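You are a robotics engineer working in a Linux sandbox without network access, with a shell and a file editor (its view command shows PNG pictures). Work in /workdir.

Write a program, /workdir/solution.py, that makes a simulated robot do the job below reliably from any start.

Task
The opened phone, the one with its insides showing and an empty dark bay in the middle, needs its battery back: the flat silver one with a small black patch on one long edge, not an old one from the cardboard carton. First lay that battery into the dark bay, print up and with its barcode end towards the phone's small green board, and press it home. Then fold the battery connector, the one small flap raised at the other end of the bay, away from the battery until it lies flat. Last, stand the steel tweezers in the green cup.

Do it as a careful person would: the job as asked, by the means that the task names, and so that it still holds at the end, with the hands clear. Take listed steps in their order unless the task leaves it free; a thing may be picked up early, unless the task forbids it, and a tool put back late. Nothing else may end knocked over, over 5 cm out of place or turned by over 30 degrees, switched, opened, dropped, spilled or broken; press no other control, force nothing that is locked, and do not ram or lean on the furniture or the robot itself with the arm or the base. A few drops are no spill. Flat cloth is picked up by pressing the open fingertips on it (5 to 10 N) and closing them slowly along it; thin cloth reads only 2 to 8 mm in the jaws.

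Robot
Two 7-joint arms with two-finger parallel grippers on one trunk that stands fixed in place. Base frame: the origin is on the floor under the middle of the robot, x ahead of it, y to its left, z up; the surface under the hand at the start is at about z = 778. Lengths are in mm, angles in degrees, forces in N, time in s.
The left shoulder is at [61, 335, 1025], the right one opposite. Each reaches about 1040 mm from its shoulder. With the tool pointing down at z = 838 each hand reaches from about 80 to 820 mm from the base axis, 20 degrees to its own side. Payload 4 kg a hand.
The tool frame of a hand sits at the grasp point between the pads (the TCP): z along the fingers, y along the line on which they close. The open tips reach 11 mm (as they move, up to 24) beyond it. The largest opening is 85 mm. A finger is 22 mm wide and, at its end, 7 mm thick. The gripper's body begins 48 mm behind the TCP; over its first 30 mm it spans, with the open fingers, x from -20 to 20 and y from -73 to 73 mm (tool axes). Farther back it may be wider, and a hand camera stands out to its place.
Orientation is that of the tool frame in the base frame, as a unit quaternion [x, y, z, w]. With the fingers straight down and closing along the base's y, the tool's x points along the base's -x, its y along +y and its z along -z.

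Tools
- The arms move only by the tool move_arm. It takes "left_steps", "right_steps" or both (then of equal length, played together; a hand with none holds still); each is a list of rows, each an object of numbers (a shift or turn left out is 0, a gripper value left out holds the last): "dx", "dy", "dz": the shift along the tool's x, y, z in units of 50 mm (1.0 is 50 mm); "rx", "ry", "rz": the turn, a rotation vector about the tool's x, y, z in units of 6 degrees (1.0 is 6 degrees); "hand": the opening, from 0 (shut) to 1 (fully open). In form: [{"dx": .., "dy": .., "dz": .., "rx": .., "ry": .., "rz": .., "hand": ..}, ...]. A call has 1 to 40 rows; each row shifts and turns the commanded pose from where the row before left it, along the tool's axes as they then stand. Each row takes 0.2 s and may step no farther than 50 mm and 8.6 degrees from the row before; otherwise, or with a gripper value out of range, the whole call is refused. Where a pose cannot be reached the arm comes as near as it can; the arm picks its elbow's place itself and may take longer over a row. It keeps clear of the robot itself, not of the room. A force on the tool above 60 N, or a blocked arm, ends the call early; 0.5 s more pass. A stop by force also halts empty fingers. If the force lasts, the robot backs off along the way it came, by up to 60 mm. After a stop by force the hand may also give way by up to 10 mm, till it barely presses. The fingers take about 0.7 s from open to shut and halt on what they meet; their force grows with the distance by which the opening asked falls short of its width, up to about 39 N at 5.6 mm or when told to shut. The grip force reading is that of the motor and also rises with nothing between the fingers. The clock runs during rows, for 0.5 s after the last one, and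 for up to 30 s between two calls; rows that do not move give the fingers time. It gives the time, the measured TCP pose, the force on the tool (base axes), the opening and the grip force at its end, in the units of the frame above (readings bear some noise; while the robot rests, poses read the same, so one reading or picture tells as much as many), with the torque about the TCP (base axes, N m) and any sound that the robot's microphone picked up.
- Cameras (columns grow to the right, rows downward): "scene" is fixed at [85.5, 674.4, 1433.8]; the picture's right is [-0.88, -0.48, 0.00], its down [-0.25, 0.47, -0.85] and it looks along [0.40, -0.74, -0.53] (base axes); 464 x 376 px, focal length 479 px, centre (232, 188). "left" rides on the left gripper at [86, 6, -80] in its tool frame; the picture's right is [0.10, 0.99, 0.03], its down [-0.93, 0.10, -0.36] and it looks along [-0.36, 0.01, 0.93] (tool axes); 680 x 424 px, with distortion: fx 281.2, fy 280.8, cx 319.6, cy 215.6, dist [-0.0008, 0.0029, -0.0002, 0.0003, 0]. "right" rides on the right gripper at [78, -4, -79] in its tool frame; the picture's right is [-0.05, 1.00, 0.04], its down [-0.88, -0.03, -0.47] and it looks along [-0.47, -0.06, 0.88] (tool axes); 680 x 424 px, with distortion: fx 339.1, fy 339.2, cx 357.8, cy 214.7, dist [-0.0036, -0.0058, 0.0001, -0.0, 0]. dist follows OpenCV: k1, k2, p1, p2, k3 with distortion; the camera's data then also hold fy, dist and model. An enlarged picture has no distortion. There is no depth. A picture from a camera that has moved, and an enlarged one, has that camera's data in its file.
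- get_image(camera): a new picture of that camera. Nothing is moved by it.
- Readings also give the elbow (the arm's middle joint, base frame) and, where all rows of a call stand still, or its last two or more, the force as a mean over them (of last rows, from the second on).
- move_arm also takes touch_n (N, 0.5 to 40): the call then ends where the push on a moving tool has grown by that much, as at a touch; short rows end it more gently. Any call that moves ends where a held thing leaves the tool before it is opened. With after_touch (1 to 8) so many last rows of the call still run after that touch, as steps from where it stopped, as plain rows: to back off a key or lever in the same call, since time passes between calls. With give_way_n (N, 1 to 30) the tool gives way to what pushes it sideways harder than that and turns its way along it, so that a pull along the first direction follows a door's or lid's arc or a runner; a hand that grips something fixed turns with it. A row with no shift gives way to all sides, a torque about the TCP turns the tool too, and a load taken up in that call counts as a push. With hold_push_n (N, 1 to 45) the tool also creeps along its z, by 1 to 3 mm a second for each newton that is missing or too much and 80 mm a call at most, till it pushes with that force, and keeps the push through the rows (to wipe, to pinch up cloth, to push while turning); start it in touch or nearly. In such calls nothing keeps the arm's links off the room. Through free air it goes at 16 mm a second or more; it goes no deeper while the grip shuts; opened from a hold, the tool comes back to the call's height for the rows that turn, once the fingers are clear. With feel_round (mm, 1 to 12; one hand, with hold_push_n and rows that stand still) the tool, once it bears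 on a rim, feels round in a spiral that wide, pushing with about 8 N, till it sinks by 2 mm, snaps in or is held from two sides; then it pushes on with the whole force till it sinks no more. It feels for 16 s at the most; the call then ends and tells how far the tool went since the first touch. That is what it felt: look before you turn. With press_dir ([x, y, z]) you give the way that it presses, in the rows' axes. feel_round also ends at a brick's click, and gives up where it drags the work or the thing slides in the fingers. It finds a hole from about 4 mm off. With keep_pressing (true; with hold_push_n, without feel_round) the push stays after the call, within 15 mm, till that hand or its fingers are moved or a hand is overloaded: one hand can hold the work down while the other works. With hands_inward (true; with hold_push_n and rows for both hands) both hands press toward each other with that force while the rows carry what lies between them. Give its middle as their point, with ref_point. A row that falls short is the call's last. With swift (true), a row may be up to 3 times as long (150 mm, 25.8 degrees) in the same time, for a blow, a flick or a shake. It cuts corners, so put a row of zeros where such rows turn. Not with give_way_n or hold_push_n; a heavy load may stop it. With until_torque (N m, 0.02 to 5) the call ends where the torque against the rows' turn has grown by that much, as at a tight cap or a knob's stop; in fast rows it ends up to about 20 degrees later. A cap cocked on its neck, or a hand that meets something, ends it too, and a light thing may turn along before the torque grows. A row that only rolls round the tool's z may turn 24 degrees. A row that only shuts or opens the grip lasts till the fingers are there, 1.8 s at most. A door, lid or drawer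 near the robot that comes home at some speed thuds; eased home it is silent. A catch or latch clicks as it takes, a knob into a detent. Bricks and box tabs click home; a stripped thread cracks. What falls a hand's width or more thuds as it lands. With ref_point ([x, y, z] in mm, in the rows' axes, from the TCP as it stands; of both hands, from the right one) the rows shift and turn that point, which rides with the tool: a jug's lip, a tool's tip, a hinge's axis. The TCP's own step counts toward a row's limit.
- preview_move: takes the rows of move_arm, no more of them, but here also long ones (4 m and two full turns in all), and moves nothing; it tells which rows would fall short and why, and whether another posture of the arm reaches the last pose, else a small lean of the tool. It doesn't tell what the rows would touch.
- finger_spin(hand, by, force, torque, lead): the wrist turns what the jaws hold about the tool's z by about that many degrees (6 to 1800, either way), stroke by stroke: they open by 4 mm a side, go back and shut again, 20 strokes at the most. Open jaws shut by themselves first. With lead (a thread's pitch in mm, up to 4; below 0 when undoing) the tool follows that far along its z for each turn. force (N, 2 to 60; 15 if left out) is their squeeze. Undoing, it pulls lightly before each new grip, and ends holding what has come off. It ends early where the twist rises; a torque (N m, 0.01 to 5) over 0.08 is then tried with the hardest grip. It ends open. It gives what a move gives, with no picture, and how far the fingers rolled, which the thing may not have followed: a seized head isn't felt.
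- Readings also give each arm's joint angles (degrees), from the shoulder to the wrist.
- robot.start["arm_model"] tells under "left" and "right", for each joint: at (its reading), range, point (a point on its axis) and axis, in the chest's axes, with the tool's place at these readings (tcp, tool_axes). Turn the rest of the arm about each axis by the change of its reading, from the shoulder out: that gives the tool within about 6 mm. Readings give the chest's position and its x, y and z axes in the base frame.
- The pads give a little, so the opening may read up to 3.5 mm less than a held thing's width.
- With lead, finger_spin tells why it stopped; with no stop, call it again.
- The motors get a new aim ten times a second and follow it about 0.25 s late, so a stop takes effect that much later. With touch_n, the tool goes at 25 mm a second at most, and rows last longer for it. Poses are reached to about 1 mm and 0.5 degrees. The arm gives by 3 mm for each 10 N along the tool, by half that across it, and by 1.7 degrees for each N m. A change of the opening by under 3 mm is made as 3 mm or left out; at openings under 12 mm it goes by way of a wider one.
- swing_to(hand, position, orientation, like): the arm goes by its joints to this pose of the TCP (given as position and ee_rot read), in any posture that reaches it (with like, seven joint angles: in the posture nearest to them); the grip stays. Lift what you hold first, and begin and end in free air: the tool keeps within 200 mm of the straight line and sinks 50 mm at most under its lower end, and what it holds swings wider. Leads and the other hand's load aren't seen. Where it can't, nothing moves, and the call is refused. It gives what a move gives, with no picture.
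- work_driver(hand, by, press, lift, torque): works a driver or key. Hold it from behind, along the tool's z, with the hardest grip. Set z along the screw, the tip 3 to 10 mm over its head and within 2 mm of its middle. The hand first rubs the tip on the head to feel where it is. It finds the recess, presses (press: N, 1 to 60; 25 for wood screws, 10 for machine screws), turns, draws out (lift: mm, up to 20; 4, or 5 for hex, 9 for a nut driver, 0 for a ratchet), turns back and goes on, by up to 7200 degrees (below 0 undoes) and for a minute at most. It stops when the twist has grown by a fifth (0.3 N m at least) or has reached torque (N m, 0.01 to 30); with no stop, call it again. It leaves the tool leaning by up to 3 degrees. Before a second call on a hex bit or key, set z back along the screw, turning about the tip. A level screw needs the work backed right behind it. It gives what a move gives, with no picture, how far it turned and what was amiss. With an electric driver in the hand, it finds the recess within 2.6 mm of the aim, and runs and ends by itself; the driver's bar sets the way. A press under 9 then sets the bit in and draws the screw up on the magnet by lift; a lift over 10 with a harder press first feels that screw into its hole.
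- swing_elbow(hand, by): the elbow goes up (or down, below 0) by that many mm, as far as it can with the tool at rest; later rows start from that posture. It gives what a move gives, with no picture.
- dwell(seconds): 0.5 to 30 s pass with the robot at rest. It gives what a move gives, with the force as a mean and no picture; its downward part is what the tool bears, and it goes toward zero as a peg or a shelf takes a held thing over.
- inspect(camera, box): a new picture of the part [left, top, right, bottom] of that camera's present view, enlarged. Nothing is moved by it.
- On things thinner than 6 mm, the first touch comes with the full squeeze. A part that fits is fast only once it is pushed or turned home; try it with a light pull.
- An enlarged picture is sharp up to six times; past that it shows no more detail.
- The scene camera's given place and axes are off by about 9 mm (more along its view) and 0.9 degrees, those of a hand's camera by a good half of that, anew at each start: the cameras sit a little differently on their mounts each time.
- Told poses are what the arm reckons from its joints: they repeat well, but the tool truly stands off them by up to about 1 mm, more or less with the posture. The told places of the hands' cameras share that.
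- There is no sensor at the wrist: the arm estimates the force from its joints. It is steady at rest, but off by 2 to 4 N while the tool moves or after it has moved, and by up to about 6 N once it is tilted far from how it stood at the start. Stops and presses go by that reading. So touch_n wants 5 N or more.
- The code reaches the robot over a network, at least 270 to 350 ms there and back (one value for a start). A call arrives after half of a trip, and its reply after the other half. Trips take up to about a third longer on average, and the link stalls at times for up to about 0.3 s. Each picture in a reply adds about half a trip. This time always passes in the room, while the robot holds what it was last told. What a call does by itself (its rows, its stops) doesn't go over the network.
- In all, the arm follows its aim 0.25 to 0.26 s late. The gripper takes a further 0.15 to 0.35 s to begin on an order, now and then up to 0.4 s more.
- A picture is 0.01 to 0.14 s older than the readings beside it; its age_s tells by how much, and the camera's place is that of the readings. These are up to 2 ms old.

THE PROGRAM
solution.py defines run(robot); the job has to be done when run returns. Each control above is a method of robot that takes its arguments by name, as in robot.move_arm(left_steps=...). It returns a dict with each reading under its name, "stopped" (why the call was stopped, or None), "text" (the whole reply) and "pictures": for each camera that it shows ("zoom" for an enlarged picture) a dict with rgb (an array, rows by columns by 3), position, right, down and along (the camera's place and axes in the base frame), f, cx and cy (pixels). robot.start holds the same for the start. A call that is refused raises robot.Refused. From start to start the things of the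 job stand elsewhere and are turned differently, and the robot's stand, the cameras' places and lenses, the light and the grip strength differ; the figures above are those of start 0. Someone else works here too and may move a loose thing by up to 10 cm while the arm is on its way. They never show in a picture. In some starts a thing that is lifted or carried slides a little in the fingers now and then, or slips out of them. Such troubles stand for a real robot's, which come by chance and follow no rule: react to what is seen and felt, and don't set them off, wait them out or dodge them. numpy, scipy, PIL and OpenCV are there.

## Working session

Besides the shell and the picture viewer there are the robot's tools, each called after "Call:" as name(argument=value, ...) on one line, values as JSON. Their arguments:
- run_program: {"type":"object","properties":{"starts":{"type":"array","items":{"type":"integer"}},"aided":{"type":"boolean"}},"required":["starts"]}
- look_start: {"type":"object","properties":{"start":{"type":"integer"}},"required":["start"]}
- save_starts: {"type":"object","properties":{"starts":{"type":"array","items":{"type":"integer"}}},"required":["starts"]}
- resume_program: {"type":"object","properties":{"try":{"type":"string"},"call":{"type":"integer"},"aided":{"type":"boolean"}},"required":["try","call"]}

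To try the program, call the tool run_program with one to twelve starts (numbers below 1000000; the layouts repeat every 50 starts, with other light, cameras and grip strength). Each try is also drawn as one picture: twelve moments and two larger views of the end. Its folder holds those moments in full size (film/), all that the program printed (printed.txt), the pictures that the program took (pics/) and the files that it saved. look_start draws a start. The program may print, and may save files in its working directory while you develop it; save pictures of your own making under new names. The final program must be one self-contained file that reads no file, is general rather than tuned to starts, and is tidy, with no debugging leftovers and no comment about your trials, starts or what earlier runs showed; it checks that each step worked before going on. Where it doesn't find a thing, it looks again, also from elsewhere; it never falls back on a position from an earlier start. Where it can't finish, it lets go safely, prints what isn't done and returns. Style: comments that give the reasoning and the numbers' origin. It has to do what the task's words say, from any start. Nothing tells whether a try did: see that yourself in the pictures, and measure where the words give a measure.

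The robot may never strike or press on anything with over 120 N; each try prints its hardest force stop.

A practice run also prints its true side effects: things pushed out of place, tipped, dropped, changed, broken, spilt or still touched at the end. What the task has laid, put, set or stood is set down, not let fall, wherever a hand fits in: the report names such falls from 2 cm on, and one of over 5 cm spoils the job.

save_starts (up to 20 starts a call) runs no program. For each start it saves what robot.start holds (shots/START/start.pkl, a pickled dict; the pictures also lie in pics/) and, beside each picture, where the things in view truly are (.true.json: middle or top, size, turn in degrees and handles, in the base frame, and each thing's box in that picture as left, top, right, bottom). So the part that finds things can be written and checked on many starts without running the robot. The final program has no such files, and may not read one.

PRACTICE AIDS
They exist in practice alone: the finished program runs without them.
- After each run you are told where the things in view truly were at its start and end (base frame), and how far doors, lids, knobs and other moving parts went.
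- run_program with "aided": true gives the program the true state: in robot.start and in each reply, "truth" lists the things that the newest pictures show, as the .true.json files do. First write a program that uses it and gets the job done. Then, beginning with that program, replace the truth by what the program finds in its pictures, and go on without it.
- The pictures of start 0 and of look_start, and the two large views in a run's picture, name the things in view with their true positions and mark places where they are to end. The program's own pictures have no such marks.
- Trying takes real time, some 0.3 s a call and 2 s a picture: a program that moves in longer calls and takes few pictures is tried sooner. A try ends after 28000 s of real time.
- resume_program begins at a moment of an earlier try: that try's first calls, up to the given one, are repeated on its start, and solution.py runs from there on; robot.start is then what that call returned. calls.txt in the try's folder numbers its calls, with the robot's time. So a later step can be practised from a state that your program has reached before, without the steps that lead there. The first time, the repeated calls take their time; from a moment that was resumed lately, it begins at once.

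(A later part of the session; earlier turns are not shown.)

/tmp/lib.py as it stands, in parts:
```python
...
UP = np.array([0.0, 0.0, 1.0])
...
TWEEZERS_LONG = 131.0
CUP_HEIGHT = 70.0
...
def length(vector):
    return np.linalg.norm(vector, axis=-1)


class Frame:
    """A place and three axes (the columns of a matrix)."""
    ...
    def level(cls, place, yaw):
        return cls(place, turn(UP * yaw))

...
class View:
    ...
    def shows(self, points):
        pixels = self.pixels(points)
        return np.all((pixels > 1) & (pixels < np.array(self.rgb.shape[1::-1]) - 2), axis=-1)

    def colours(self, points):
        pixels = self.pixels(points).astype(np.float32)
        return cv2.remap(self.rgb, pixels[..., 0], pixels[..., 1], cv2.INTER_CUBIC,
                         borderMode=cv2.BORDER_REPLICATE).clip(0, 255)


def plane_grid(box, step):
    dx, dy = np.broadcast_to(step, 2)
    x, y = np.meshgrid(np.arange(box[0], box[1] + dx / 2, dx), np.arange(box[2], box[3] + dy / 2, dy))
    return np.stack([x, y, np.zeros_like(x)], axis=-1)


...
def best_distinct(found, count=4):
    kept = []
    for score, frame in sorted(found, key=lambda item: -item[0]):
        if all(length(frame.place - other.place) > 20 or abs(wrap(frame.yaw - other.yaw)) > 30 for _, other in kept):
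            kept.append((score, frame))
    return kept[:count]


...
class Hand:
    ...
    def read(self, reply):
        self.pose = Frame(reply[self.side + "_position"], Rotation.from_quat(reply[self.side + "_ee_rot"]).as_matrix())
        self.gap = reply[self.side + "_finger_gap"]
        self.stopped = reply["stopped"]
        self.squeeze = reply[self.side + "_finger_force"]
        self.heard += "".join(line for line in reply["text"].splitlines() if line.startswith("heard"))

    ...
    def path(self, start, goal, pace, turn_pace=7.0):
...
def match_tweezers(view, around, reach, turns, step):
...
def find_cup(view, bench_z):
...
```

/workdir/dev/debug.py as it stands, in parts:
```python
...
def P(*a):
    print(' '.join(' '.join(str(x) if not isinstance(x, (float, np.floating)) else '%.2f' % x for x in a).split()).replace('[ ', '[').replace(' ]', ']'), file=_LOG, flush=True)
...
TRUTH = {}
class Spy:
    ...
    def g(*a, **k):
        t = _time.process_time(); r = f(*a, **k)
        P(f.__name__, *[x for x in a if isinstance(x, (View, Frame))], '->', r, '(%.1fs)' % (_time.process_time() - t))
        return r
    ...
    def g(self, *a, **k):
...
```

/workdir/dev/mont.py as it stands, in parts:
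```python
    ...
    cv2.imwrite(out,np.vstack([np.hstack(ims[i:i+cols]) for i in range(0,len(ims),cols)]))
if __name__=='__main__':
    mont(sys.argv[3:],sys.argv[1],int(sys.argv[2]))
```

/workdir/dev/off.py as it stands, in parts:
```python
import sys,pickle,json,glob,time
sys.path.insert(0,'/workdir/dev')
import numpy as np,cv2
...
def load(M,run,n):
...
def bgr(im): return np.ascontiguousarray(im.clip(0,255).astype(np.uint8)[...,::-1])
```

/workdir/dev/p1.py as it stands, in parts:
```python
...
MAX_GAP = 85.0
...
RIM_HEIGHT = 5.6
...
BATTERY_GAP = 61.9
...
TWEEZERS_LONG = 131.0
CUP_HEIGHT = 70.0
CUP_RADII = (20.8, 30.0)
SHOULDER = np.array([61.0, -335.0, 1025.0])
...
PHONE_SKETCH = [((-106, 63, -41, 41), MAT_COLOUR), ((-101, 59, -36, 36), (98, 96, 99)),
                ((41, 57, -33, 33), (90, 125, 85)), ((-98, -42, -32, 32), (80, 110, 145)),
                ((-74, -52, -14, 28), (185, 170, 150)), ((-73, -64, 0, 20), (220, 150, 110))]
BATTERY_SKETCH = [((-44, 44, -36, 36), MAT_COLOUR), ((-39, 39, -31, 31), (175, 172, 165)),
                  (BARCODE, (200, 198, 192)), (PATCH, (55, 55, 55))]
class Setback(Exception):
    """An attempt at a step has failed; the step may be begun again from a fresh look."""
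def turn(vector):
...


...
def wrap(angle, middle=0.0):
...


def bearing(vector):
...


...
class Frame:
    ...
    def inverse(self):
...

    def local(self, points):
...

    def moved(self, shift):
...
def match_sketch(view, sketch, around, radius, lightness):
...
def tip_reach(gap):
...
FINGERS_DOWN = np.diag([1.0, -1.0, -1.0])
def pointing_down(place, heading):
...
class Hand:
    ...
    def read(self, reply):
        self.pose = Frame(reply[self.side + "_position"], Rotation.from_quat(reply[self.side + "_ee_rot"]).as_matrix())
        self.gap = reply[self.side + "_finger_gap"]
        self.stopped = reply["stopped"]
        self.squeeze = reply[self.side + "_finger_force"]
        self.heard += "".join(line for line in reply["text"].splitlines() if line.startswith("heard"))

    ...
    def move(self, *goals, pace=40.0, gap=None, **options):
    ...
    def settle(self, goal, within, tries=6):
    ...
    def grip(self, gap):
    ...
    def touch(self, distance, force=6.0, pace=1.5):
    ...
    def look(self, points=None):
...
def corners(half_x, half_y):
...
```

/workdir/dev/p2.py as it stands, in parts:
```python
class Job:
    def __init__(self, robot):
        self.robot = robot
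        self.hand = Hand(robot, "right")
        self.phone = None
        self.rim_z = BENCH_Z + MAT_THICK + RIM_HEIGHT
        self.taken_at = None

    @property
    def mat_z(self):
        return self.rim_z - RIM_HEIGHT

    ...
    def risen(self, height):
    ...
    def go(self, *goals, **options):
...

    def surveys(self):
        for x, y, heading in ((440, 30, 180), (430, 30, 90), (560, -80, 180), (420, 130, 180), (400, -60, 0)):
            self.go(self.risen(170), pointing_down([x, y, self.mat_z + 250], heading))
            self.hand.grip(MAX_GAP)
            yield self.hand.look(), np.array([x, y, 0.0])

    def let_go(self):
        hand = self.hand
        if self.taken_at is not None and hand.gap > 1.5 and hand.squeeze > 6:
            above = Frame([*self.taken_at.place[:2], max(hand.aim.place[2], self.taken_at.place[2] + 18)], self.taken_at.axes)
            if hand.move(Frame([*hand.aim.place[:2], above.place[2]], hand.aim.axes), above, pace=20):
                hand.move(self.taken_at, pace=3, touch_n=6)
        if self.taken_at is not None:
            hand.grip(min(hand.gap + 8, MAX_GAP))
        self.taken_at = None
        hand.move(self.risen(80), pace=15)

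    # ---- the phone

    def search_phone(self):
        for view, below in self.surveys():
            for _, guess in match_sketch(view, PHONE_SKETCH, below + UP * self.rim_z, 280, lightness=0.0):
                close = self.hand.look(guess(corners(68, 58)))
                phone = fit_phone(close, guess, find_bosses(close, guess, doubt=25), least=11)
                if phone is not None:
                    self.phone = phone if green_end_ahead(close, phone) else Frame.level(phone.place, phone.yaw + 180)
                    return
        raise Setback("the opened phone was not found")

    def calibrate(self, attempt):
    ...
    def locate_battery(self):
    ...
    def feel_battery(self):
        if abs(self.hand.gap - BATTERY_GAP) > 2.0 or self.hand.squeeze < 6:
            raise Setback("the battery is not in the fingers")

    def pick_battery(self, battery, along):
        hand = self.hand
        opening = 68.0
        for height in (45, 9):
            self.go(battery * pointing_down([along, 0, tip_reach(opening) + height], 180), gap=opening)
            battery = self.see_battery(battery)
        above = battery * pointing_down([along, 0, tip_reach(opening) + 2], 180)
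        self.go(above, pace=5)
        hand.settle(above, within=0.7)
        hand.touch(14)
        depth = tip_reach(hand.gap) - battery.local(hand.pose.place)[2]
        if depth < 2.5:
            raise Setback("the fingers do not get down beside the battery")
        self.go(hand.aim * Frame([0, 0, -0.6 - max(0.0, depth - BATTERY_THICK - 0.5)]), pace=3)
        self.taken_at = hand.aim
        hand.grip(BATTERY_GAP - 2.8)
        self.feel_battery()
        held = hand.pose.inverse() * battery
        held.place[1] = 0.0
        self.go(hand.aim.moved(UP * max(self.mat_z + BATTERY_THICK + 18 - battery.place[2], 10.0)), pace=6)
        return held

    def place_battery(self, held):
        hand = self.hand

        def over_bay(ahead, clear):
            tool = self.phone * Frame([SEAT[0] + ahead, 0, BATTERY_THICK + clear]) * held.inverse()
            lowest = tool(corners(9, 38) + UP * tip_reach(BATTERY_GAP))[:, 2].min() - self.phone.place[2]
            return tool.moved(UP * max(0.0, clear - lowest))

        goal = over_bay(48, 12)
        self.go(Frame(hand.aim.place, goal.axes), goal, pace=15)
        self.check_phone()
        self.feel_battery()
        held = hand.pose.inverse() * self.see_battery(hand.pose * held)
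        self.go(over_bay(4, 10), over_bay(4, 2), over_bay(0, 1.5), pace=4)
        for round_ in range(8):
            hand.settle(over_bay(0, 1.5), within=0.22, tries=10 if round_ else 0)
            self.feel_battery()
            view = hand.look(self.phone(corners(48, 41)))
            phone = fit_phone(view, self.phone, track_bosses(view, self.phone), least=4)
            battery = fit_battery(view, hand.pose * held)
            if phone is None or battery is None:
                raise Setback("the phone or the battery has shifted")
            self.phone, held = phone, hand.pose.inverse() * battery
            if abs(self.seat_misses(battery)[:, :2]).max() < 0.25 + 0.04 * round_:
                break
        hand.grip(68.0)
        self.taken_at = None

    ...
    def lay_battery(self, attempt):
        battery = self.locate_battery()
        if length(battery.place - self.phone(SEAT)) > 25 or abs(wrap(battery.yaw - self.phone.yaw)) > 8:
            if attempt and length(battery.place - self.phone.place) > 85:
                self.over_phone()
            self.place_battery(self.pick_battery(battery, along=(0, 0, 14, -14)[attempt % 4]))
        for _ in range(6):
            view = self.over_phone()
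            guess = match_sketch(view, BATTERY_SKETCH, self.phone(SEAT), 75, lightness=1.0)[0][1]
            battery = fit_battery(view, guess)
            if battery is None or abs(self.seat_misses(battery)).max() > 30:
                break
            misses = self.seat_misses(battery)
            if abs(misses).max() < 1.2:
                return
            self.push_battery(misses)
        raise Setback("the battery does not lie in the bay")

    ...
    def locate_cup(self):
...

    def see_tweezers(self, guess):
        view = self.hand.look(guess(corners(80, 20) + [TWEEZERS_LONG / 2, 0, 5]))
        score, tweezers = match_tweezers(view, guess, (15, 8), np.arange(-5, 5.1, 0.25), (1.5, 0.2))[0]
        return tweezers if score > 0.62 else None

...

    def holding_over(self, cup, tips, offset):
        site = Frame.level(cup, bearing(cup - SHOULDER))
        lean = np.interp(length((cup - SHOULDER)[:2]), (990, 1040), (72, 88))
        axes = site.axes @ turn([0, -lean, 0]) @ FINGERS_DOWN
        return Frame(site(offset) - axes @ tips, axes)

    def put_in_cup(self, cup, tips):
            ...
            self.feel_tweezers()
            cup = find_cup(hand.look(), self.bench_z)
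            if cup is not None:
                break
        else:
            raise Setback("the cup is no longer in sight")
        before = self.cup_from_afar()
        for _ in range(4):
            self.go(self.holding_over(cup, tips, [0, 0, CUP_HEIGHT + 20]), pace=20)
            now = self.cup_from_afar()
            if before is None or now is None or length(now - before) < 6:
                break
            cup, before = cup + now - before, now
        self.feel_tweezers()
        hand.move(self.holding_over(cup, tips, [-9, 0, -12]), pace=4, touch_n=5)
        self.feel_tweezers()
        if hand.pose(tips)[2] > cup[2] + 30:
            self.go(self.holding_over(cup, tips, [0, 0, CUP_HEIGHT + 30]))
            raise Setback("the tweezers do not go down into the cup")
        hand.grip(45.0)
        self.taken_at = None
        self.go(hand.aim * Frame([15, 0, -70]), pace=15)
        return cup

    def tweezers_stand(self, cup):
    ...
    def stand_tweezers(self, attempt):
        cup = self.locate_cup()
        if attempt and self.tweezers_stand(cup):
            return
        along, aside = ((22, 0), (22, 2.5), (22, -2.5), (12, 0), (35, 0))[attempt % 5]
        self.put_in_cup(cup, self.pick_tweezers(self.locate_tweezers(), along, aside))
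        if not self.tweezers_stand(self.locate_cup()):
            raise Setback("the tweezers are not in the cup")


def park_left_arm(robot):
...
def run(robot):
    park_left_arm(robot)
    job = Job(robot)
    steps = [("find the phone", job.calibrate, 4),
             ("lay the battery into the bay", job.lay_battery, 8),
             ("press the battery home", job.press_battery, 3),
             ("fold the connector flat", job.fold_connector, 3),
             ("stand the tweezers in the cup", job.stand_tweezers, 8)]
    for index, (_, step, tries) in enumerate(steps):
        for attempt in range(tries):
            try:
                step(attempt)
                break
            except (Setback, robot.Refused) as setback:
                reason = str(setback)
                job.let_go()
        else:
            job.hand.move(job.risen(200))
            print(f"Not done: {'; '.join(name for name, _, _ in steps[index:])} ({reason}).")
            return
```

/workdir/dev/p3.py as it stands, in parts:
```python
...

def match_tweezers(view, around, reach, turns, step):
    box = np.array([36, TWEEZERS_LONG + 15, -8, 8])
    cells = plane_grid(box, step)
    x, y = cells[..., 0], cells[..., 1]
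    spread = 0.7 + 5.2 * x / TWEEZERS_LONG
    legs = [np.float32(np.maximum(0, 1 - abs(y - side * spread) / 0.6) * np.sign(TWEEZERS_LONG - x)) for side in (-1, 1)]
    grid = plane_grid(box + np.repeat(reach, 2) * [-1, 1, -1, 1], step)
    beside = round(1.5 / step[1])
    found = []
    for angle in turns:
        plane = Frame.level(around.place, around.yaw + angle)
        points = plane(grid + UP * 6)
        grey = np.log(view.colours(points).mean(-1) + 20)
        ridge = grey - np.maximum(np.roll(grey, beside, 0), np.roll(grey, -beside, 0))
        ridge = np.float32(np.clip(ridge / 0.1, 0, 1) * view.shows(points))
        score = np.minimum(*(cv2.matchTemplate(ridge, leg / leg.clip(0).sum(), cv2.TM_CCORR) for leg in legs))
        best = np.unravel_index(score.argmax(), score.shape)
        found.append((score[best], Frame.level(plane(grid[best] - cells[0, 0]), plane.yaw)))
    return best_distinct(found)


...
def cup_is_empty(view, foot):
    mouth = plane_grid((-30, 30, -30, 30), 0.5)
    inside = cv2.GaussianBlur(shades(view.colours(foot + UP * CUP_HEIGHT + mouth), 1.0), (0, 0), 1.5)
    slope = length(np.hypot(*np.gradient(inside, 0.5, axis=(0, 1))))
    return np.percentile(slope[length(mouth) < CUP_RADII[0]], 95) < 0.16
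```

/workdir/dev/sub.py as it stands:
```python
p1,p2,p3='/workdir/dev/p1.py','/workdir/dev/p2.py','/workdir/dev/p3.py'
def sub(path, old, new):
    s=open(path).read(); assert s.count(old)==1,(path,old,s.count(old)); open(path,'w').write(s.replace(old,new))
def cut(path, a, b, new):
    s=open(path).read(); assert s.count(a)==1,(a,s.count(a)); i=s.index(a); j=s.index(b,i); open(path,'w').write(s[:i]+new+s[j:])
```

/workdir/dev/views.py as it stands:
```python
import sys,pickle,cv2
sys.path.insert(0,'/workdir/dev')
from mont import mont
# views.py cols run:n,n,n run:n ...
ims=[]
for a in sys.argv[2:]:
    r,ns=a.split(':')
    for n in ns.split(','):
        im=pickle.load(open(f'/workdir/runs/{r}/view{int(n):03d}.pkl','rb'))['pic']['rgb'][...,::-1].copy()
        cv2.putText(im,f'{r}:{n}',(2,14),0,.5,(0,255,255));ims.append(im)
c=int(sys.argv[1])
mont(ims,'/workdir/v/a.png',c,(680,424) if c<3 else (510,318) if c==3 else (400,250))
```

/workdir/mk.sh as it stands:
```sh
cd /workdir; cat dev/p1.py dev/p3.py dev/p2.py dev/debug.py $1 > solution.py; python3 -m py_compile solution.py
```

Call:
run_program(starts=[2,8], aided=true)

```text
start 2: the program ran to its end; ended at 324 s after 116 calls; force stops 0; side effects: mid frame was pushed out of place; picture: runs/018_start2/film.png
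truly, at the start (base frame, mm): opened phone middle [481.0, 73.0, 793.0], turned -95.0 degrees; steel tweezers middle [504.0, -92.0, 794.0], turned 24.0 degrees; green cup middle [893.0, -180.0, 822.0], turned 105.0 degrees; soldering iron middle [390.0, -265.0, 860.0], turned -177.0 degrees; taped camera module middle [477.0, 276.0, 906.0], turned -3.0 degrees; blue sticker middle [429.0, 282.0, 876.0], turned -3.0 degrees; grey precision screwdriver middle [468.0, -139.0, 798.0], turned -174.0 degrees; pink precision screwdriver middle [492.0, -160.0, 797.0], turned 176.0 degrees; cleaning toothbrush middle [483.0, -184.0, 799.0], turned -5.0 degrees; grey screwdriver swivel cap middle [522.0, -134.0, 799.0], turned to 0.0 degrees (shut 0.0, open 360.0); flat black brush middle [501.0, -223.0, 800.0], turned 18.0 degrees; steel tweezers leg middle [506.0, -98.0, 794.0], turned to -0.0 degrees (shut 0.0, open 5.0); metal spudger middle [516.0, -152.0, 791.0], turned -174.0 degrees; scrap circuit board middle [458.0, -228.0, 790.0], turned -94.0 degrees; soldering iron stand middle [425.0, -262.0, 827.0], turned -95.0 degrees; pink screwdriver swivel cap middle [550.0, -163.0, 797.0], turned to 0.2 degrees (shut 0.0, open 360.0)
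truly, at the end (base frame, mm): opened phone middle [481.0, 73.0, 793.0], turned -95.0 degrees; steel tweezers middle [752.0, -149.0, 787.0], turned -113.0 degrees; green cup middle [893.0, -180.0, 822.0], turned 105.0 degrees; phone power key middle [445.0, 94.0, 794.0], slid to -0.0 (shut 0.0, open 1.0); display connector middle [476.0, 99.0, 795.0], turned to -0.0 degrees (shut 0.0, open 100.0); phone volume key middle [448.0, 121.0, 794.0], slid to -0.0 (shut 0.0, open 1.0); phone battery middle [460.0, -53.0, 792.0], turned 84.0 degrees; main board middle [486.0, 121.0, 794.0], turned -93.0 degrees; carded battery middle [572.0, 412.0, 951.0], turned -75.0 degrees; silicone repair mat middle [558.0, 0.0, 789.0], turned -93.0 degrees; sim tray middle [576.0, 22.0, 792.0], turned -78.0 degrees; phone middle frame middle [563.0, -24.0, 795.0], turned -91.0 degrees; phone back cover middle [579.0, 33.0, 791.0], turned -95.0 degrees; taped camera module middle [477.0, 276.0, 906.0], turned -3.0 degrees; board cover middle [577.0, 79.0, 793.0], turned -95.0 degrees; pry card middle [467.0, 178.0, 790.0], turned -13.0 degrees
truly, parts that move: grey screwdriver swivel cap turns from 0 (shut) to 360 (open) degrees: 0 at the start, 0 to 0 on the way, 0 at the end; steel tweezers leg turns from 0 (shut) to 5 (open) degrees: -0 at the start, -0 to 5.1 on the way, -0 at the end; pink screwdriver swivel cap turns from 0 (shut) to 360 (open) degrees: 0.2 at the start, 0.2 to 0.2 on the way, 0.2 at the end; display connector turns from 0 (shut) to 100 (open) degrees: -0 at the start, -0 to -0 on the way, -0 at the end; phone volume key slides from 0 (shut) to 1 (open) mm: -0 at the start, -0 to -0 on the way, -0 at the end; phone power key slides from 0 (shut) to 1 (open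) mm: -0 at the start, -0 to -0 on the way, -0 at the end; battery connector turns from 0 (shut) to 100 (open) degrees: 90.4 at the start, 90.4 to 90.4 on the way, 90.4 at the end
setback: a move was cut short: stopped in row 11 (right hand): the held thing left the tool; the commanded pose is now the measured one

start 8: the program ran to its end; ended at 229 s after 91 calls; force stops 0; side effects: none; picture: runs/018_start8/film.png
truly, at the start (base frame, mm): opened phone middle [426.0, 99.0, 791.0], turned -85.0 degrees; battery connector middle [446.0, 121.0, 800.0], turned to 92.2 degrees (shut 0.0, open 100.0); steel tweezers middle [485.0, -67.0, 793.0], turned 25.0 degrees; green cup middle [954.0, -63.0, 821.0], turned 167.0 degrees; taped camera module middle [386.0, 298.0, 905.0], turned 7.0 degrees; lens sticker strip middle [433.0, 307.0, 869.0], turned 7.0 degrees; blue sticker middle [338.0, 296.0, 875.0], turned 7.0 degrees; green display box middle [479.0, 378.0, 899.0], turned -83.0 degrees; carded battery middle [463.0, 429.0, 950.0], turned -37.0 degrees; green display box middle [479.0, 379.0, 859.0], turned -83.0 degrees; main board middle [422.0, 148.0, 793.0], turned -83.0 degrees; pry card middle [394.0, 201.0, 789.0], turned -3.0 degrees; phone volume key middle [385.0, 141.0, 793.0], slid to -0.0 (shut 0.0, open 1.0); display connector middle [416.0, 124.0, 794.0], turned to -0.0 degrees (shut 0.0, open 100.0); phone power key middle [387.0, 114.0, 793.0], slid to -0.0 (shut 0.0, open 1.0); screen protector pack middle [503.0, 272.0, 799.0], turned -82.0 degrees
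truly, at the end (base frame, mm): opened phone middle [426.0, 99.0, 791.0], turned -85.0 degrees; battery connector middle [446.0, 121.0, 800.0], turned to 92.2 degrees (shut 0.0, open 100.0); steel tweezers middle [480.0, -71.0, 796.0], turned 24.0 degrees; green cup middle [954.0, -63.0, 821.0], turned 167.0 degrees; carded battery middle [463.0, 429.0, 950.0], turned -37.0 degrees; phone battery middle [429.0, -28.0, 791.0], turned -87.0 degrees; steel tweezers leg middle [479.0, -72.0, 802.0], turned to -0.0 degrees (shut 0.0, open 5.0); display connector middle [416.0, 124.0, 794.0], turned to -0.0 degrees (shut 0.0, open 100.0); silicone repair mat middle [514.0, 41.0, 788.0], turned -83.0 degrees; phone power key middle [387.0, 114.0, 793.0], slid to -0.0 (shut 0.0, open 1.0); phone middle frame middle [559.0, 24.0, 801.0], turned -102.0 degrees; sim tray middle [538.0, 63.0, 792.0], turned -75.0 degrees; phone back cover middle [529.0, 77.0, 790.0], turned -85.0 degrees; main board middle [422.0, 148.0, 793.0], turned -83.0 degrees; phone volume key middle [385.0, 141.0, 793.0], slid to -0.0 (shut 0.0, open 1.0); board cover middle [514.0, 122.0, 791.0], turned -92.0 degrees
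truly, parts that move: battery connector turns from 0 (shut) to 100 (open) degrees: 92.2 at the start, 92.2 to 92.2 on the way, 92.2 at the end; phone volume key slides from 0 (shut) to 1 (open) mm: -0 at the start, -0 to -0 on the way, -0 at the end; display connector turns from 0 (shut) to 100 (open) degrees: -0 at the start, -0 to -0 on the way, -0 at the end; phone power key slides from 0 (shut) to 1 (open) mm: -0 at the start, -0 to -0 on the way, -0 at the end; steel tweezers leg turns from 0 (shut) to 5 (open) degrees: -0 at the start, -0 to 5.1 on the way, -0 at the end; grey screwdriver swivel cap turns from 0 (shut) to 360 (open) degrees: 0 at the start, -31.9 to 0 on the way, -31.9 at the end; pink screwdriver swivel cap turns from 0 (shut) to 360 (open) degrees: 0.2 at the start, 0.2 to 0.2 on the way, 0.2 at the end
setback: the fingers do not get down beside the tweezers
```

```bash
cd /workdir && for s in 2 8; do dev/lg 018_start$s 400 | grep -B1 "left the\|SETBACK" | sed 's/(right hand.*//' | cut -c1-120;  dev/lg 018_start$s | grep HELD | sed 's/HELD . . //; s/\.[0-9]*//g; s/\].*/]/' | tr '\n' ' '; echo; done
```

```text
TRUTH steel tweezers [554.0, -73.0, 880.0] -> [752.0, -149.0, 787.0] -113.00 90
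#108 r t308 [714.1, -169.7, 945.1] F [0.5, 0.7, -0.6] g 0.00 31.50 heard: thud stopped in row 11 
SETBACK a move was cut short: stopped in row 11 
[-43 0 20] [-43 1 20] [-42 1 22] [-42 1 22] [-41 1 22] [-41 0 22] [-42 0 22] [-42 1 21] [-40 1 25] [-39 1 27] [-39 0 27] [-36 0 31] [-36 0 30] [-35 1 33] [-34 1 34] [-31 1 38] [-31 1 38] [-30 0 37] [-30 0 37] [-30 1 39] [-29 1 39] [-27 0 42] [-24 0 44] [-26 0 40] [-26 0 40] [-27 0 40] [-26 1 43] [-25 1 43] [-25 1 43] [-26 1 42] [-31 0 20] [-32 1 21] [-32 0 21] [-32 1 21] [-32 0 22] [-31 0 21] [-31 1 21] [-32 0 21] [-32 1 22] [-32 1 22] [-30 0 25] [-30 0 25] [-30 0 25] [-30 0 25] [-29 2 27] [-29 1 27] [-29 0 28] [-28 0 28] [-29 0 28] [-29 1 28] HELD lost 
#34 r t62 [446.5, -87.2, 818.4] F [1.8, 1.2, 1.9] g 11.50 0.00 stopped in row 8 
SETBACK the fingers do not get down beside the tweezers
--
TRUTH steel tweezers [475.0, -73.0, 820.0] -> [480.0, -71.0, 796.0] 24.00 90
#83 r t216 [448.0, -88.5, 824.7] F [0.3, -0.4, -1.2] g 0.00 28.90 stopped in row 11 
HELD lost [-42 1 20] [-39 1 22] [-37 2 25] [-38 0 26] [-39 2 25] [-37 2 28] [-37 1 28] [-34 0 30] [-33 2 31] [-35 1 31] [-36 2 31] [-35 2 33] [-35 1 32] [-32 0 35] [-32 1 35] [-29 1 38] [-30 1 38] [-30 2 38] [-31 2 38] [-29 1 38] [-28 2 39] [-29 1 39] [-30 3 39] [-31 3 37] [-31 2 37] [-30 1 38] [-29 3 38] [-29 2 38] [-30 3 38] [-31 2 37] 
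```

```bash
cd /workdir; python3 - <<'E'
import json,numpy as np
for s in range(20):
    T={}
    for c in ('scene','left','right'):
        for t in json.load(open(f'shots/{s}/pics/000_{c}.true.json'))['things']: T[t['name']]=t
    a=T['steel tweezers'];g=T.get('grey precision screwdriver')
    if not g: continue
    y=np.radians(a['yaw']-2.3);u=np.array([np.cos(y),np.sin(y)]);n=np.array([-u[1],u[0]]);c=np.array(a['centre'][:2])-n*3-u*65.5
    y=np.radians(g['yaw']);m=np.array([-np.sin(y),np.cos(y)])
    print(s,[round(abs((c+u*x-g['centre'][:2])@m)) for x in (11,25,47)],end='; ')
print(a,g['size'])
E
ls runs/018_start2/view1*; ls runs/018_start8/view0[89]*; python3 dev/views.py 2 018_start2:113,116 018_start8:91 013_start0:204
```

```text
0 [33, 33, 33]; 1 [29, 30, 31]; 2 [25, 29, 35]; 4 [37, 36, 35]; 6 [32, 33, 35]; 7 [32, 33, 35]; 9 [33, 34, 36]; 10 [32, 34, 37]; 11 [31, 31, 31]; 13 [29, 29, 30]; 14 [26, 27, 28]; 17 [34, 34, 35]; 18 [25, 27, 29]; 19 [30, 30, 31]; {'name': 'steel tweezers', 'centre': [471.0, -55.0, 784.0], 'size': [131.0, 7.0, 10.0], 'yaw': 13.0, 'tilt': 2, 'foot_top_z': [778.0, 791.0], 'box': [394, 133, 408, 222]} [100.0, 16.0, 16.0]
runs/018_start2/view113.pkl
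runs/018_start2/view116.pkl
runs/018_start8/view088.pkl
runs/018_start8/view091.pkl
```

View /workdir/v/a.png

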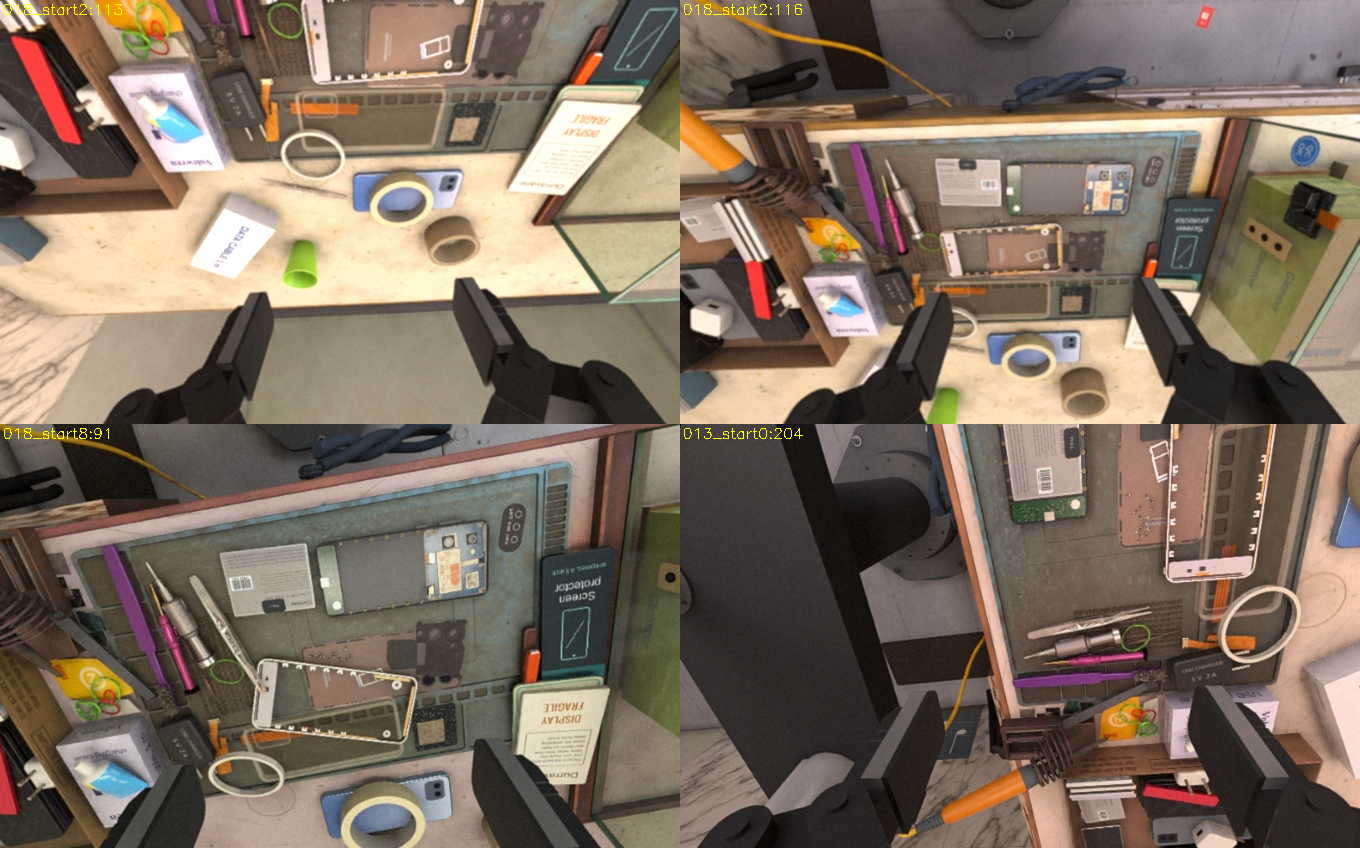

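```bash
cd /workdir && python3 - <<'E'
import sys;sys.path.insert(0,'dev');sys.path.insert(0,'/tmp')
from off import *
import lib as M
from lib import *
ims=[]
for run,n in (('018_start2',113),('018_start8',91),('018_start8',88),('013_start0',197),('013_start0',204),('013_start0',211),('013_start0',225)):
    v=load(M,run,n);t=v.T.get('steel tweezers')
    if not t: continue
    print(t)
    im=bgr(v.colours(Frame.level(t['centre'],t['yaw'])(plane_grid((-85,85,-13,13),0.2))))
    for x in range(0,131,10): im[:6,int((x-65.5+85)*5)]=(0,0,255)
    ims.append(im)
cv2.imwrite('v/a.png',np.vstack(ims))
E
```

```text
{'name': 'steel tweezers', 'centre': [752.0, -149.0, 787.0], 'size': [131.0, 7.0, 10.0], 'yaw': -113.0, 'tilt': 90, 'foot_top_z': [781.0, 793.0]}
{'name': 'steel tweezers', 'centre': [480.0, -71.0, 796.0], 'size': [131.0, 7.0, 10.0], 'yaw': 24.0, 'tilt': 90, 'foot_top_z': [783.0, 808.0]}
{'name': 'steel tweezers', 'centre': [480.0, -71.0, 796.0], 'size': [131.0, 7.0, 10.0], 'yaw': 24.0, 'tilt': 90, 'foot_top_z': [783.0, 808.0]}
{'name': 'steel tweezers', 'centre': [460.0, -50.0, 788.0], 'size': [131.0, 7.0, 10.0], 'yaw': 13.0, 'tilt': 90, 'foot_top_z': [782.0, 795.0]}
{'name': 'steel tweezers', 'centre': [460.0, -50.0, 788.0], 'size': [131.0, 7.0, 10.0], 'yaw': 13.0, 'tilt': 90, 'foot_top_z': [782.0, 795.0]}
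{'name': 'steel tweezers', 'centre': [460.0, -50.0, 788.0], 'size': [131.0, 7.0, 10.0], 'yaw': 13.0, 'tilt': 90, 'foot_top_z': [782.0, 795.0]}
{'name': 'steel tweezers', 'centre': [460.0, -50.0, 788.0], 'size': [131.0, 7.0, 10.0], 'yaw': 13.0, 'tilt': 90, 'foot_top_z': [782.0, 795.0]}
```

View /workdir/v/a.png

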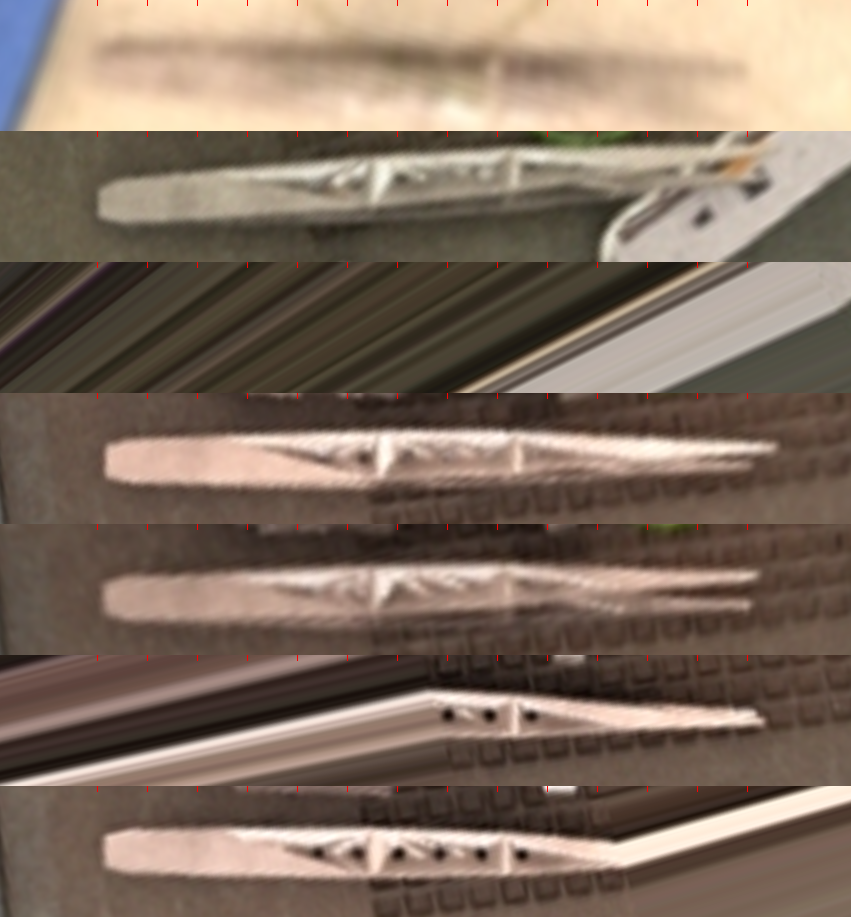

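```bash
cd /workdir && cat > /tmp/f.py <<'E'
import sys;sys.path.insert(0,'/workdir/dev');sys.path.insert(0,'/tmp')
from off import *
import lib as M
from lib import *
def match_flat(view, around, reach, turns, step, tol=1.0, full=0.03):
    box = np.array([-15, TWEEZERS_LONG + 15, -8, 8])
    cells = plane_grid(box, step)
    x, y = cells[..., 0], cells[..., 1]
    spread = np.interp(x, (0, 45, 80, TWEEZERS_LONG), (4.0, 5.0, 5.0, 1.2))
    legs = [np.float32(np.maximum(0, 1 - abs(y - side * spread) / tol) * np.sign(x * (TWEEZERS_LONG - x))) for side in (-1, 1)]
    grid = plane_grid(box + np.repeat(reach, 2) * [-1, 1, -1, 1], step)
    beside = round(2 / step[1])
    found = []
    for angle in turns:
        plane = Frame.level(around.place, around.yaw + angle)
        points = plane(grid + UP * 6)
        grey = np.log(view.colours(points).mean(-1) + 20)
        grey = abs(ndimage.gaussian_filter(grey, (0.5/step[1], 3/step[0]), order=(1, 0)))/step[1]
        ridge = grey - np.maximum(np.roll(grey, beside, 0), np.roll(grey, -beside, 0))
        ridge = np.float32(np.clip(ridge / full, 0, 1) * view.shows(points))
        score = np.minimum(*(cv2.matchTemplate(ridge, leg / leg.clip(0).sum(), cv2.TM_CCORR) for leg in legs))
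        best = np.unravel_index(score.argmax(), score.shape)
        found.append((score[best], Frame.level(plane(grid[best] - cells[0, 0]), plane.yaw)))
    return best_distinct(found,8)
if __name__=='__main__':
  for run,n,z in (('018_start2',113,786),('018_start8',91,788),('013_start0',197,782),('013_start0',204,782),('013_start0',218,782)):
    v=load(M,run,n);t=v.T.get('steel tweezers')
    tr=Frame.level([*t['centre'][:2],z],t['yaw'])*Frame([-65.5,0,0])
    r=match_flat(v,Frame([*(v.d['pose'][0][:2]+([100,0] if n==113 else 0)),z]),(250,220),range(0,360,1),(4,.5))
    print(run,n,'true %.2f'%match_flat(v,tr,(10,8),range(-8,9),(4,.5))[0][0],[('%.2f'%s,int(length(f.place-tr.place))) for s,f in r])
E
python3 /tmp/f.py
```

```text
018_start2 113 true 0.23 [('0.59', 226), ('0.55', 174), ('0.54', 296), ('0.50', 305), ('0.49', 216), ('0.48', 102), ('0.45', 246), ('0.45', 265)]
018_start8 91 true 0.80 [('0.79', 1), ('0.66', 98), ('0.63', 248), ('0.60', 336), ('0.59', 196), ('0.56', 186), ('0.55', 174), ('0.54', 261)]
013_start0 197 true 0.59 [('0.55', 233), ('0.55', 17), ('0.55', 268), ('0.54', 161), ('0.54', 253), ('0.53', 212), ('0.51', 99), ('0.51', 227)]
013_start0 204 true 0.65 [('0.66', 2), ('0.61', 261), ('0.58', 101), ('0.58', 307), ('0.57', 173), ('0.55', 205), ('0.52', 162), ('0.50', 297)]
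013_start0 218 true 0.80 [('0.85', 2), ('0.74', 100), ('0.59', 380), ('0.58', 204), ('0.54', 336), ('0.54', 42), ('0.54', 252), ('0.54', 393)]
```

```bash
cd /workdir && python3 - <<'E'
import sys,re;sys.path.insert(0,'dev');sys.path.insert(0,'/tmp')
from off import *
import lib as M
from lib import *
def sharp(view, foot):
    mouth = plane_grid((-30, 30, -30, 30), 0.5)
    grey = np.log(view.colours(foot + UP * CUP_HEIGHT + mouth).mean(-1)+20)
    fine = abs(ndimage.gaussian_filter(grey,1)-ndimage.gaussian_filter(grey,4))
    return np.percentile(fine[length(mouth) < 20],[90,95])
for f in sorted(glob.glob('runs/01[35]_start*/log.txt')):
    run=f.split('/')[1];L=open(f).read();o=[]
    for n,z,e in re.findall(r'find_cup view(\d+) -> \[\S+ \S+ (\S+)\].*\ncup_is_empty \S+ -> (\w+)',L)[-2:]:
        v=load(M,run,int(n));t=v.T.get('steel tweezers');o.append((bool(t and t['centre'][0]>750),(sharp(v,find_cup(v,float(z)))*100).round(1).tolist()))
    if o:print(run,[(a,'%.1f %.1f'%tuple(b)) for a,b in o])
E
```

```text
013_start0 [(False, '1.6 2.0'), (False, '1.7 2.1')]
013_start1 [(False, '1.3 1.7'), (True, '18.3 22.9')]
013_start5 [(False, '1.4 1.8'), (False, '1.3 1.7')]
013_start6 [(False, '1.6 2.0'), (True, '20.2 26.6')]
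015_start0 [(True, '24.5 30.3')]
015_start2 [(True, '18.6 24.6')]
015_start3 [(False, '1.6 1.8')]
015_start5 [(True, '23.8 29.0')]
015_start6 [(True, '19.2 24.7')]
015_start7 [(True, '19.6 28.0')]
```

```bash
cd /workdir/dev && python3 - <<'E'
from sub import *
cut(p3,"    inside = cv2.GaussianBlur(","95) < 0.16",'''    grey = np.log(view.colours(foot + UP * CUP_HEIGHT + mouth).mean(-1) + 20)
    detail = abs(ndimage.gaussian_filter(grey, 1) - ndimage.gaussian_filter(grey, 4))
    return np.percentile(detail[length(mouth) < 20], ''')
sub(p3,"95) < 0.16","95) < 0.08")
cut(p3,"def match_tweezers(","        score = np.minimum(",'''def match_tweezers(view, around, flat, reach, turns, step):
    box = np.array([-15 if flat else 36, TWEEZERS_LONG + 15, -8, 8])
    cells = plane_grid(box, step)
    x, y = cells[..., 0], cells[..., 1]
    spread = np.interp(x, *(TWEEZERS_FLAT if flat else TWEEZERS_ON_EDGE))
    legs = [np.float32(np.maximum(0, 1 - abs(y - side * spread) / (0.9 if flat else 0.6)) * np.sign(x * (TWEEZERS_LONG - x)))
            for side in (-1, 1)]
    grid = plane_grid(box + np.repeat(reach, 2) * [-1, 1, -1, 1], step)
    beside = round(1.5 / step[1])
    found = []
    for angle in turns:
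        plane = Frame.level(around.place, around.yaw + angle)
        points = plane(grid + UP * 6)
        lines = np.log(view.colours(points).mean(-1) + 20)
        if flat:
            lines = 3 * abs(ndimage.gaussian_filter(lines, (0.5 / step[1], 2 / step[0]), order=(1, 0))) / step[1]
        ridge = lines - np.maximum(np.roll(lines, beside, 0), np.roll(lines, -beside, 0))
        ridge = np.float32(np.clip(ridge / 0.1, 0, 1) * view.shows(points))
''')
sub(p1,"CUP_HEIGHT = 70.0","TWEEZERS_ON_EDGE = ((0, 131), (0.7, 5.9))\nTWEEZERS_FLAT = ((0, 45, 80, 131), (4.0, 5.0, 5.0, 1.2))\nCUP_HEIGHT = 70.0")
sub(p2,"        self.taken_at = None\n\n    @property","        self.taken_at = None\n        self.lost_at = None\n        self.battery_home = None\n\n    @property")
cut(p2,"    def surveys(self):","    # ---- the phone",'''    def surveys(self):
        posts = [(440, 30, 180, 260), (430, 30, 90, 260), (560, -80, 180, 260), (420, 130, 180, 260), (400, -60, 0, 260)]
        if self.lost_at is not None:
            x, y, _ = self.lost_at
            posts = [(min(x - 40, 700), y, 180, 130), (min(x, 700), y, 120, 130)] + posts
        for x, y, heading, reach in posts:
            self.go(self.risen(170), pointing_down([x, y, self.mat_z + 250], heading))
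            self.hand.grip(MAX_GAP)
            middle = np.array([x, y, self.mat_z] if reach > 200 else self.lost_at)
            yield self.hand.look(middle + corners(reach, reach)), middle, reach

    def let_go(self):
        hand = self.hand
        if self.taken_at is not None:
            if hand.holds:
                above = self.taken_at.moved(UP * max(hand.aim.place[2] - self.taken_at.place[2], 18))
                if hand.move(Frame([*hand.aim.place[:2], above.place[2]], hand.aim.axes), above, pace=20):
                    hand.move(self.taken_at, pace=4, touch_n=6)
            self.taken_at, self.lost_at = None, [*hand.pose.place[:2], self.mat_z]
            hand.grip(min(hand.gap + 8, MAX_GAP))
        hand.move(self.risen(80), pace=15)

''')
sub(p1,'''        self.squeeze = reply[self.side + "_finger_force"]\n''','''        self.holds = self.gap > 1.0 and reply[self.side + "_finger_force"] > 6\n''')
sub(p2,"or self.hand.squeeze < 6:","or not self.hand.holds:")
sub(p2,'''        for view, below in self.surveys():
            for _, guess in match_sketch(view, PHONE_SKETCH, below + UP * self.rim_z, 280, lightness=0.0):''','''        for view, middle, reach in self.surveys():
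            for _, guess in match_sketch(view, PHONE_SKETCH, middle + UP * RIM_HEIGHT, reach + 20, lightness=0.0):''')
sub(p2,'''        for view, below in self.surveys():
            for _, guess in match_sketch(view, BATTERY_SKETCH, below + UP * self.rim_z, 260, lightness=1.0):''','''        for view, middle, reach in self.surveys():
            for _, guess in match_sketch(view, BATTERY_SKETCH, middle + UP * RIM_HEIGHT, reach, lightness=1.0):''')
sub(p2,'''        self.taken_at = hand.aim
        hand.grip(BATTERY_GAP - 2.8)''','''        self.taken_at = self.battery_home * battery.inverse() * hand.aim
        hand.grip(BATTERY_GAP - 3.0)''')
sub(p2,'''        battery = self.locate_battery()
''','''        battery = self.locate_battery()
        self.battery_home = self.battery_home or battery
''')
sub(p2,'''        goal = over_bay(48, 12)
        self.go(Frame(hand.aim.place, goal.axes), goal, pace=15)
''','''        turning = over_bay(18, 12)
        if abs(wrap(turning.yaw - hand.aim.yaw)) > 20:
            self.go(Frame(turning.place, hand.aim.axes), turning, pace=15)
        self.go(over_bay(46, 12), pace=15)
''')
sub(p2,'''        self.go(over_bay(4, 10), over_bay(4, 2), over_bay(0, 1.5), pace=4)
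''','''        self.go(over_bay(4, 9), over_bay(4, 2), pace=8)
        self.go(over_bay(0, 1.5), pace=2)
''')
sub(p2,'''            if abs(misses).max() < 1.2:
''','''            if abs(misses).max() < 1.2:
                self.lost_at = None
''')
cut(p2,"    def see_tweezers(","    def holding_over(",'''    def see_tweezers(self, guess, flat):
        view = self.hand.look(guess(corners(85, 20) + [TWEEZERS_LONG / 2, 0, 5]))
        score, tweezers = match_tweezers(view, guess, flat, (15, 8), np.arange(-5, 5.1, 0.25), (1.5, 0.2))[0]
        return tweezers if score > (0.7 if flat else 0.62) else None

    def locate_tweezers(self):
        for view, middle, reach in self.surveys():
            for flat in (False, True):
                for _, guess in match_tweezers(view, Frame(middle), flat, (reach, reach), range(360), (4, 0.5)):
                    tweezers = self.see_tweezers(guess, flat)
                    if tweezers is not None:
                        return tweezers, flat
        raise Setback("the tweezers were not found")

    def feel_tweezers(self):
        if not self.hand.holds or self.hand.gap > 12:
            raise Setback("the tweezers are not in the fingers")

    def pick_tweezers(self, tweezers, flat, along, aside):
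        hand = self.hand
        self.go(tweezers * pointing_down([70, 0, 170], 180), tweezers * pointing_down([70, 0, 110], 180), gap=40.0)
        for ahead, height in ((70, 105), (35, 55)):
            self.go(tweezers * pointing_down([ahead, 0, height], 180), pace=5, touch_n=10)
            tweezers = self.see_tweezers(tweezers, flat)
            if tweezers is None:
                raise Setback("the tweezers are no longer where they were")
        opening = 17.0 if flat or along < 0 else 12.0
        if along < 0:
            tweezers, along = tweezers * Frame.level([TWEEZERS_LONG, 0, 0], 180), -along
            self.go(self.risen(110), tweezers * pointing_down([along, 0, 110], 180))
        above = tweezers * pointing_down([along, aside, tip_reach(opening) + 19], 180)
        self.go(above, gap=opening, pace=4, touch_n=10)
        hand.settle(above, within=0.8)
        hand.touch(32, pace=2.5)
        self.go(hand.aim.moved(UP * 1.0))
        self.taken_at = hand.aim
        hand.grip(0.0)
        self.feel_tweezers()
        tips = hand.pose.local(tweezers([TWEEZERS_LONG, 0, 0])) * [1, 0, 0] + UP * (tip_reach(0) - 1)
        self.go(self.risen(110), pace=15)
        return tips

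''')
sub(p2,"[0, 0, CUP_HEIGHT + 20]","[-13, 0, CUP_HEIGHT + 25]")
sub(p2,"[-9, 0, -12]), pace=4","[-11, 0, -12]), pace=5")
sub(p2,"[0, 0, CUP_HEIGHT + 30]","[-13, 0, CUP_HEIGHT + 40]")
sub(p2,"((22, 0), (22, 2.5), (22, -2.5), (12, 0), (35, 0))[attempt % 5]","((36, 0), (36, 0), (36, 0), (-38, 0), (24, 0))[attempt % 5]")
sub(p2,"self.pick_tweezers(self.locate_tweezers(), along","self.pick_tweezers(*self.locate_tweezers(), along")
sub(p2,"job.lay_battery, 8","job.lay_battery, 24")
E
cat > x4.py <<'E'

def _run(robot):
    park_left_arm(robot)
    job = Job(robot); hand = job.hand
    job.calibrate(0)
    cup = job.locate_cup()
    site = Frame.level(cup, bearing(cup - SHOULDER))
    for rep in range(4):
        try:
            tw, flat = job.locate_tweezers()
            t = TRUTH['steel tweezers']
            P('FOUND', rep, flat, tw.local(t['centre']), wrap(t['yaw'] - tw.yaw), t['tilt'])
            tips = job.pick_tweezers(tw, flat, (36, 36, 36, -38)[rep], 0)
            P('HELD', rep, hand.pose.local(TRUTH['steel tweezers']['centre']), hand.gap)
            if rep == 3:
                job.put_in_cup(cup, tips)
                P('STAND', job.tweezers_stand(job.locate_cup()))
                break
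            if rep == 0:
                middle = np.array([hand.aim.place[0] + 110, hand.aim.place[1] + 60, job.mat_z + 120])
            if rep >= 1:
                job.go(pointing_down(middle, site.yaw + 100), pace=20)
            if rep == 2:
                job.go(site * Frame([-160, 0, 170], turn(UP * 40) @ turn([0, -62, 0]) @ FINGERS_DOWN), pace=20)
            hand.grip(30)
        except Setback:
            pass
        job.let_go()
E
cd ..; bash mk.sh dev/x4.py
```

```text
(no output)
```

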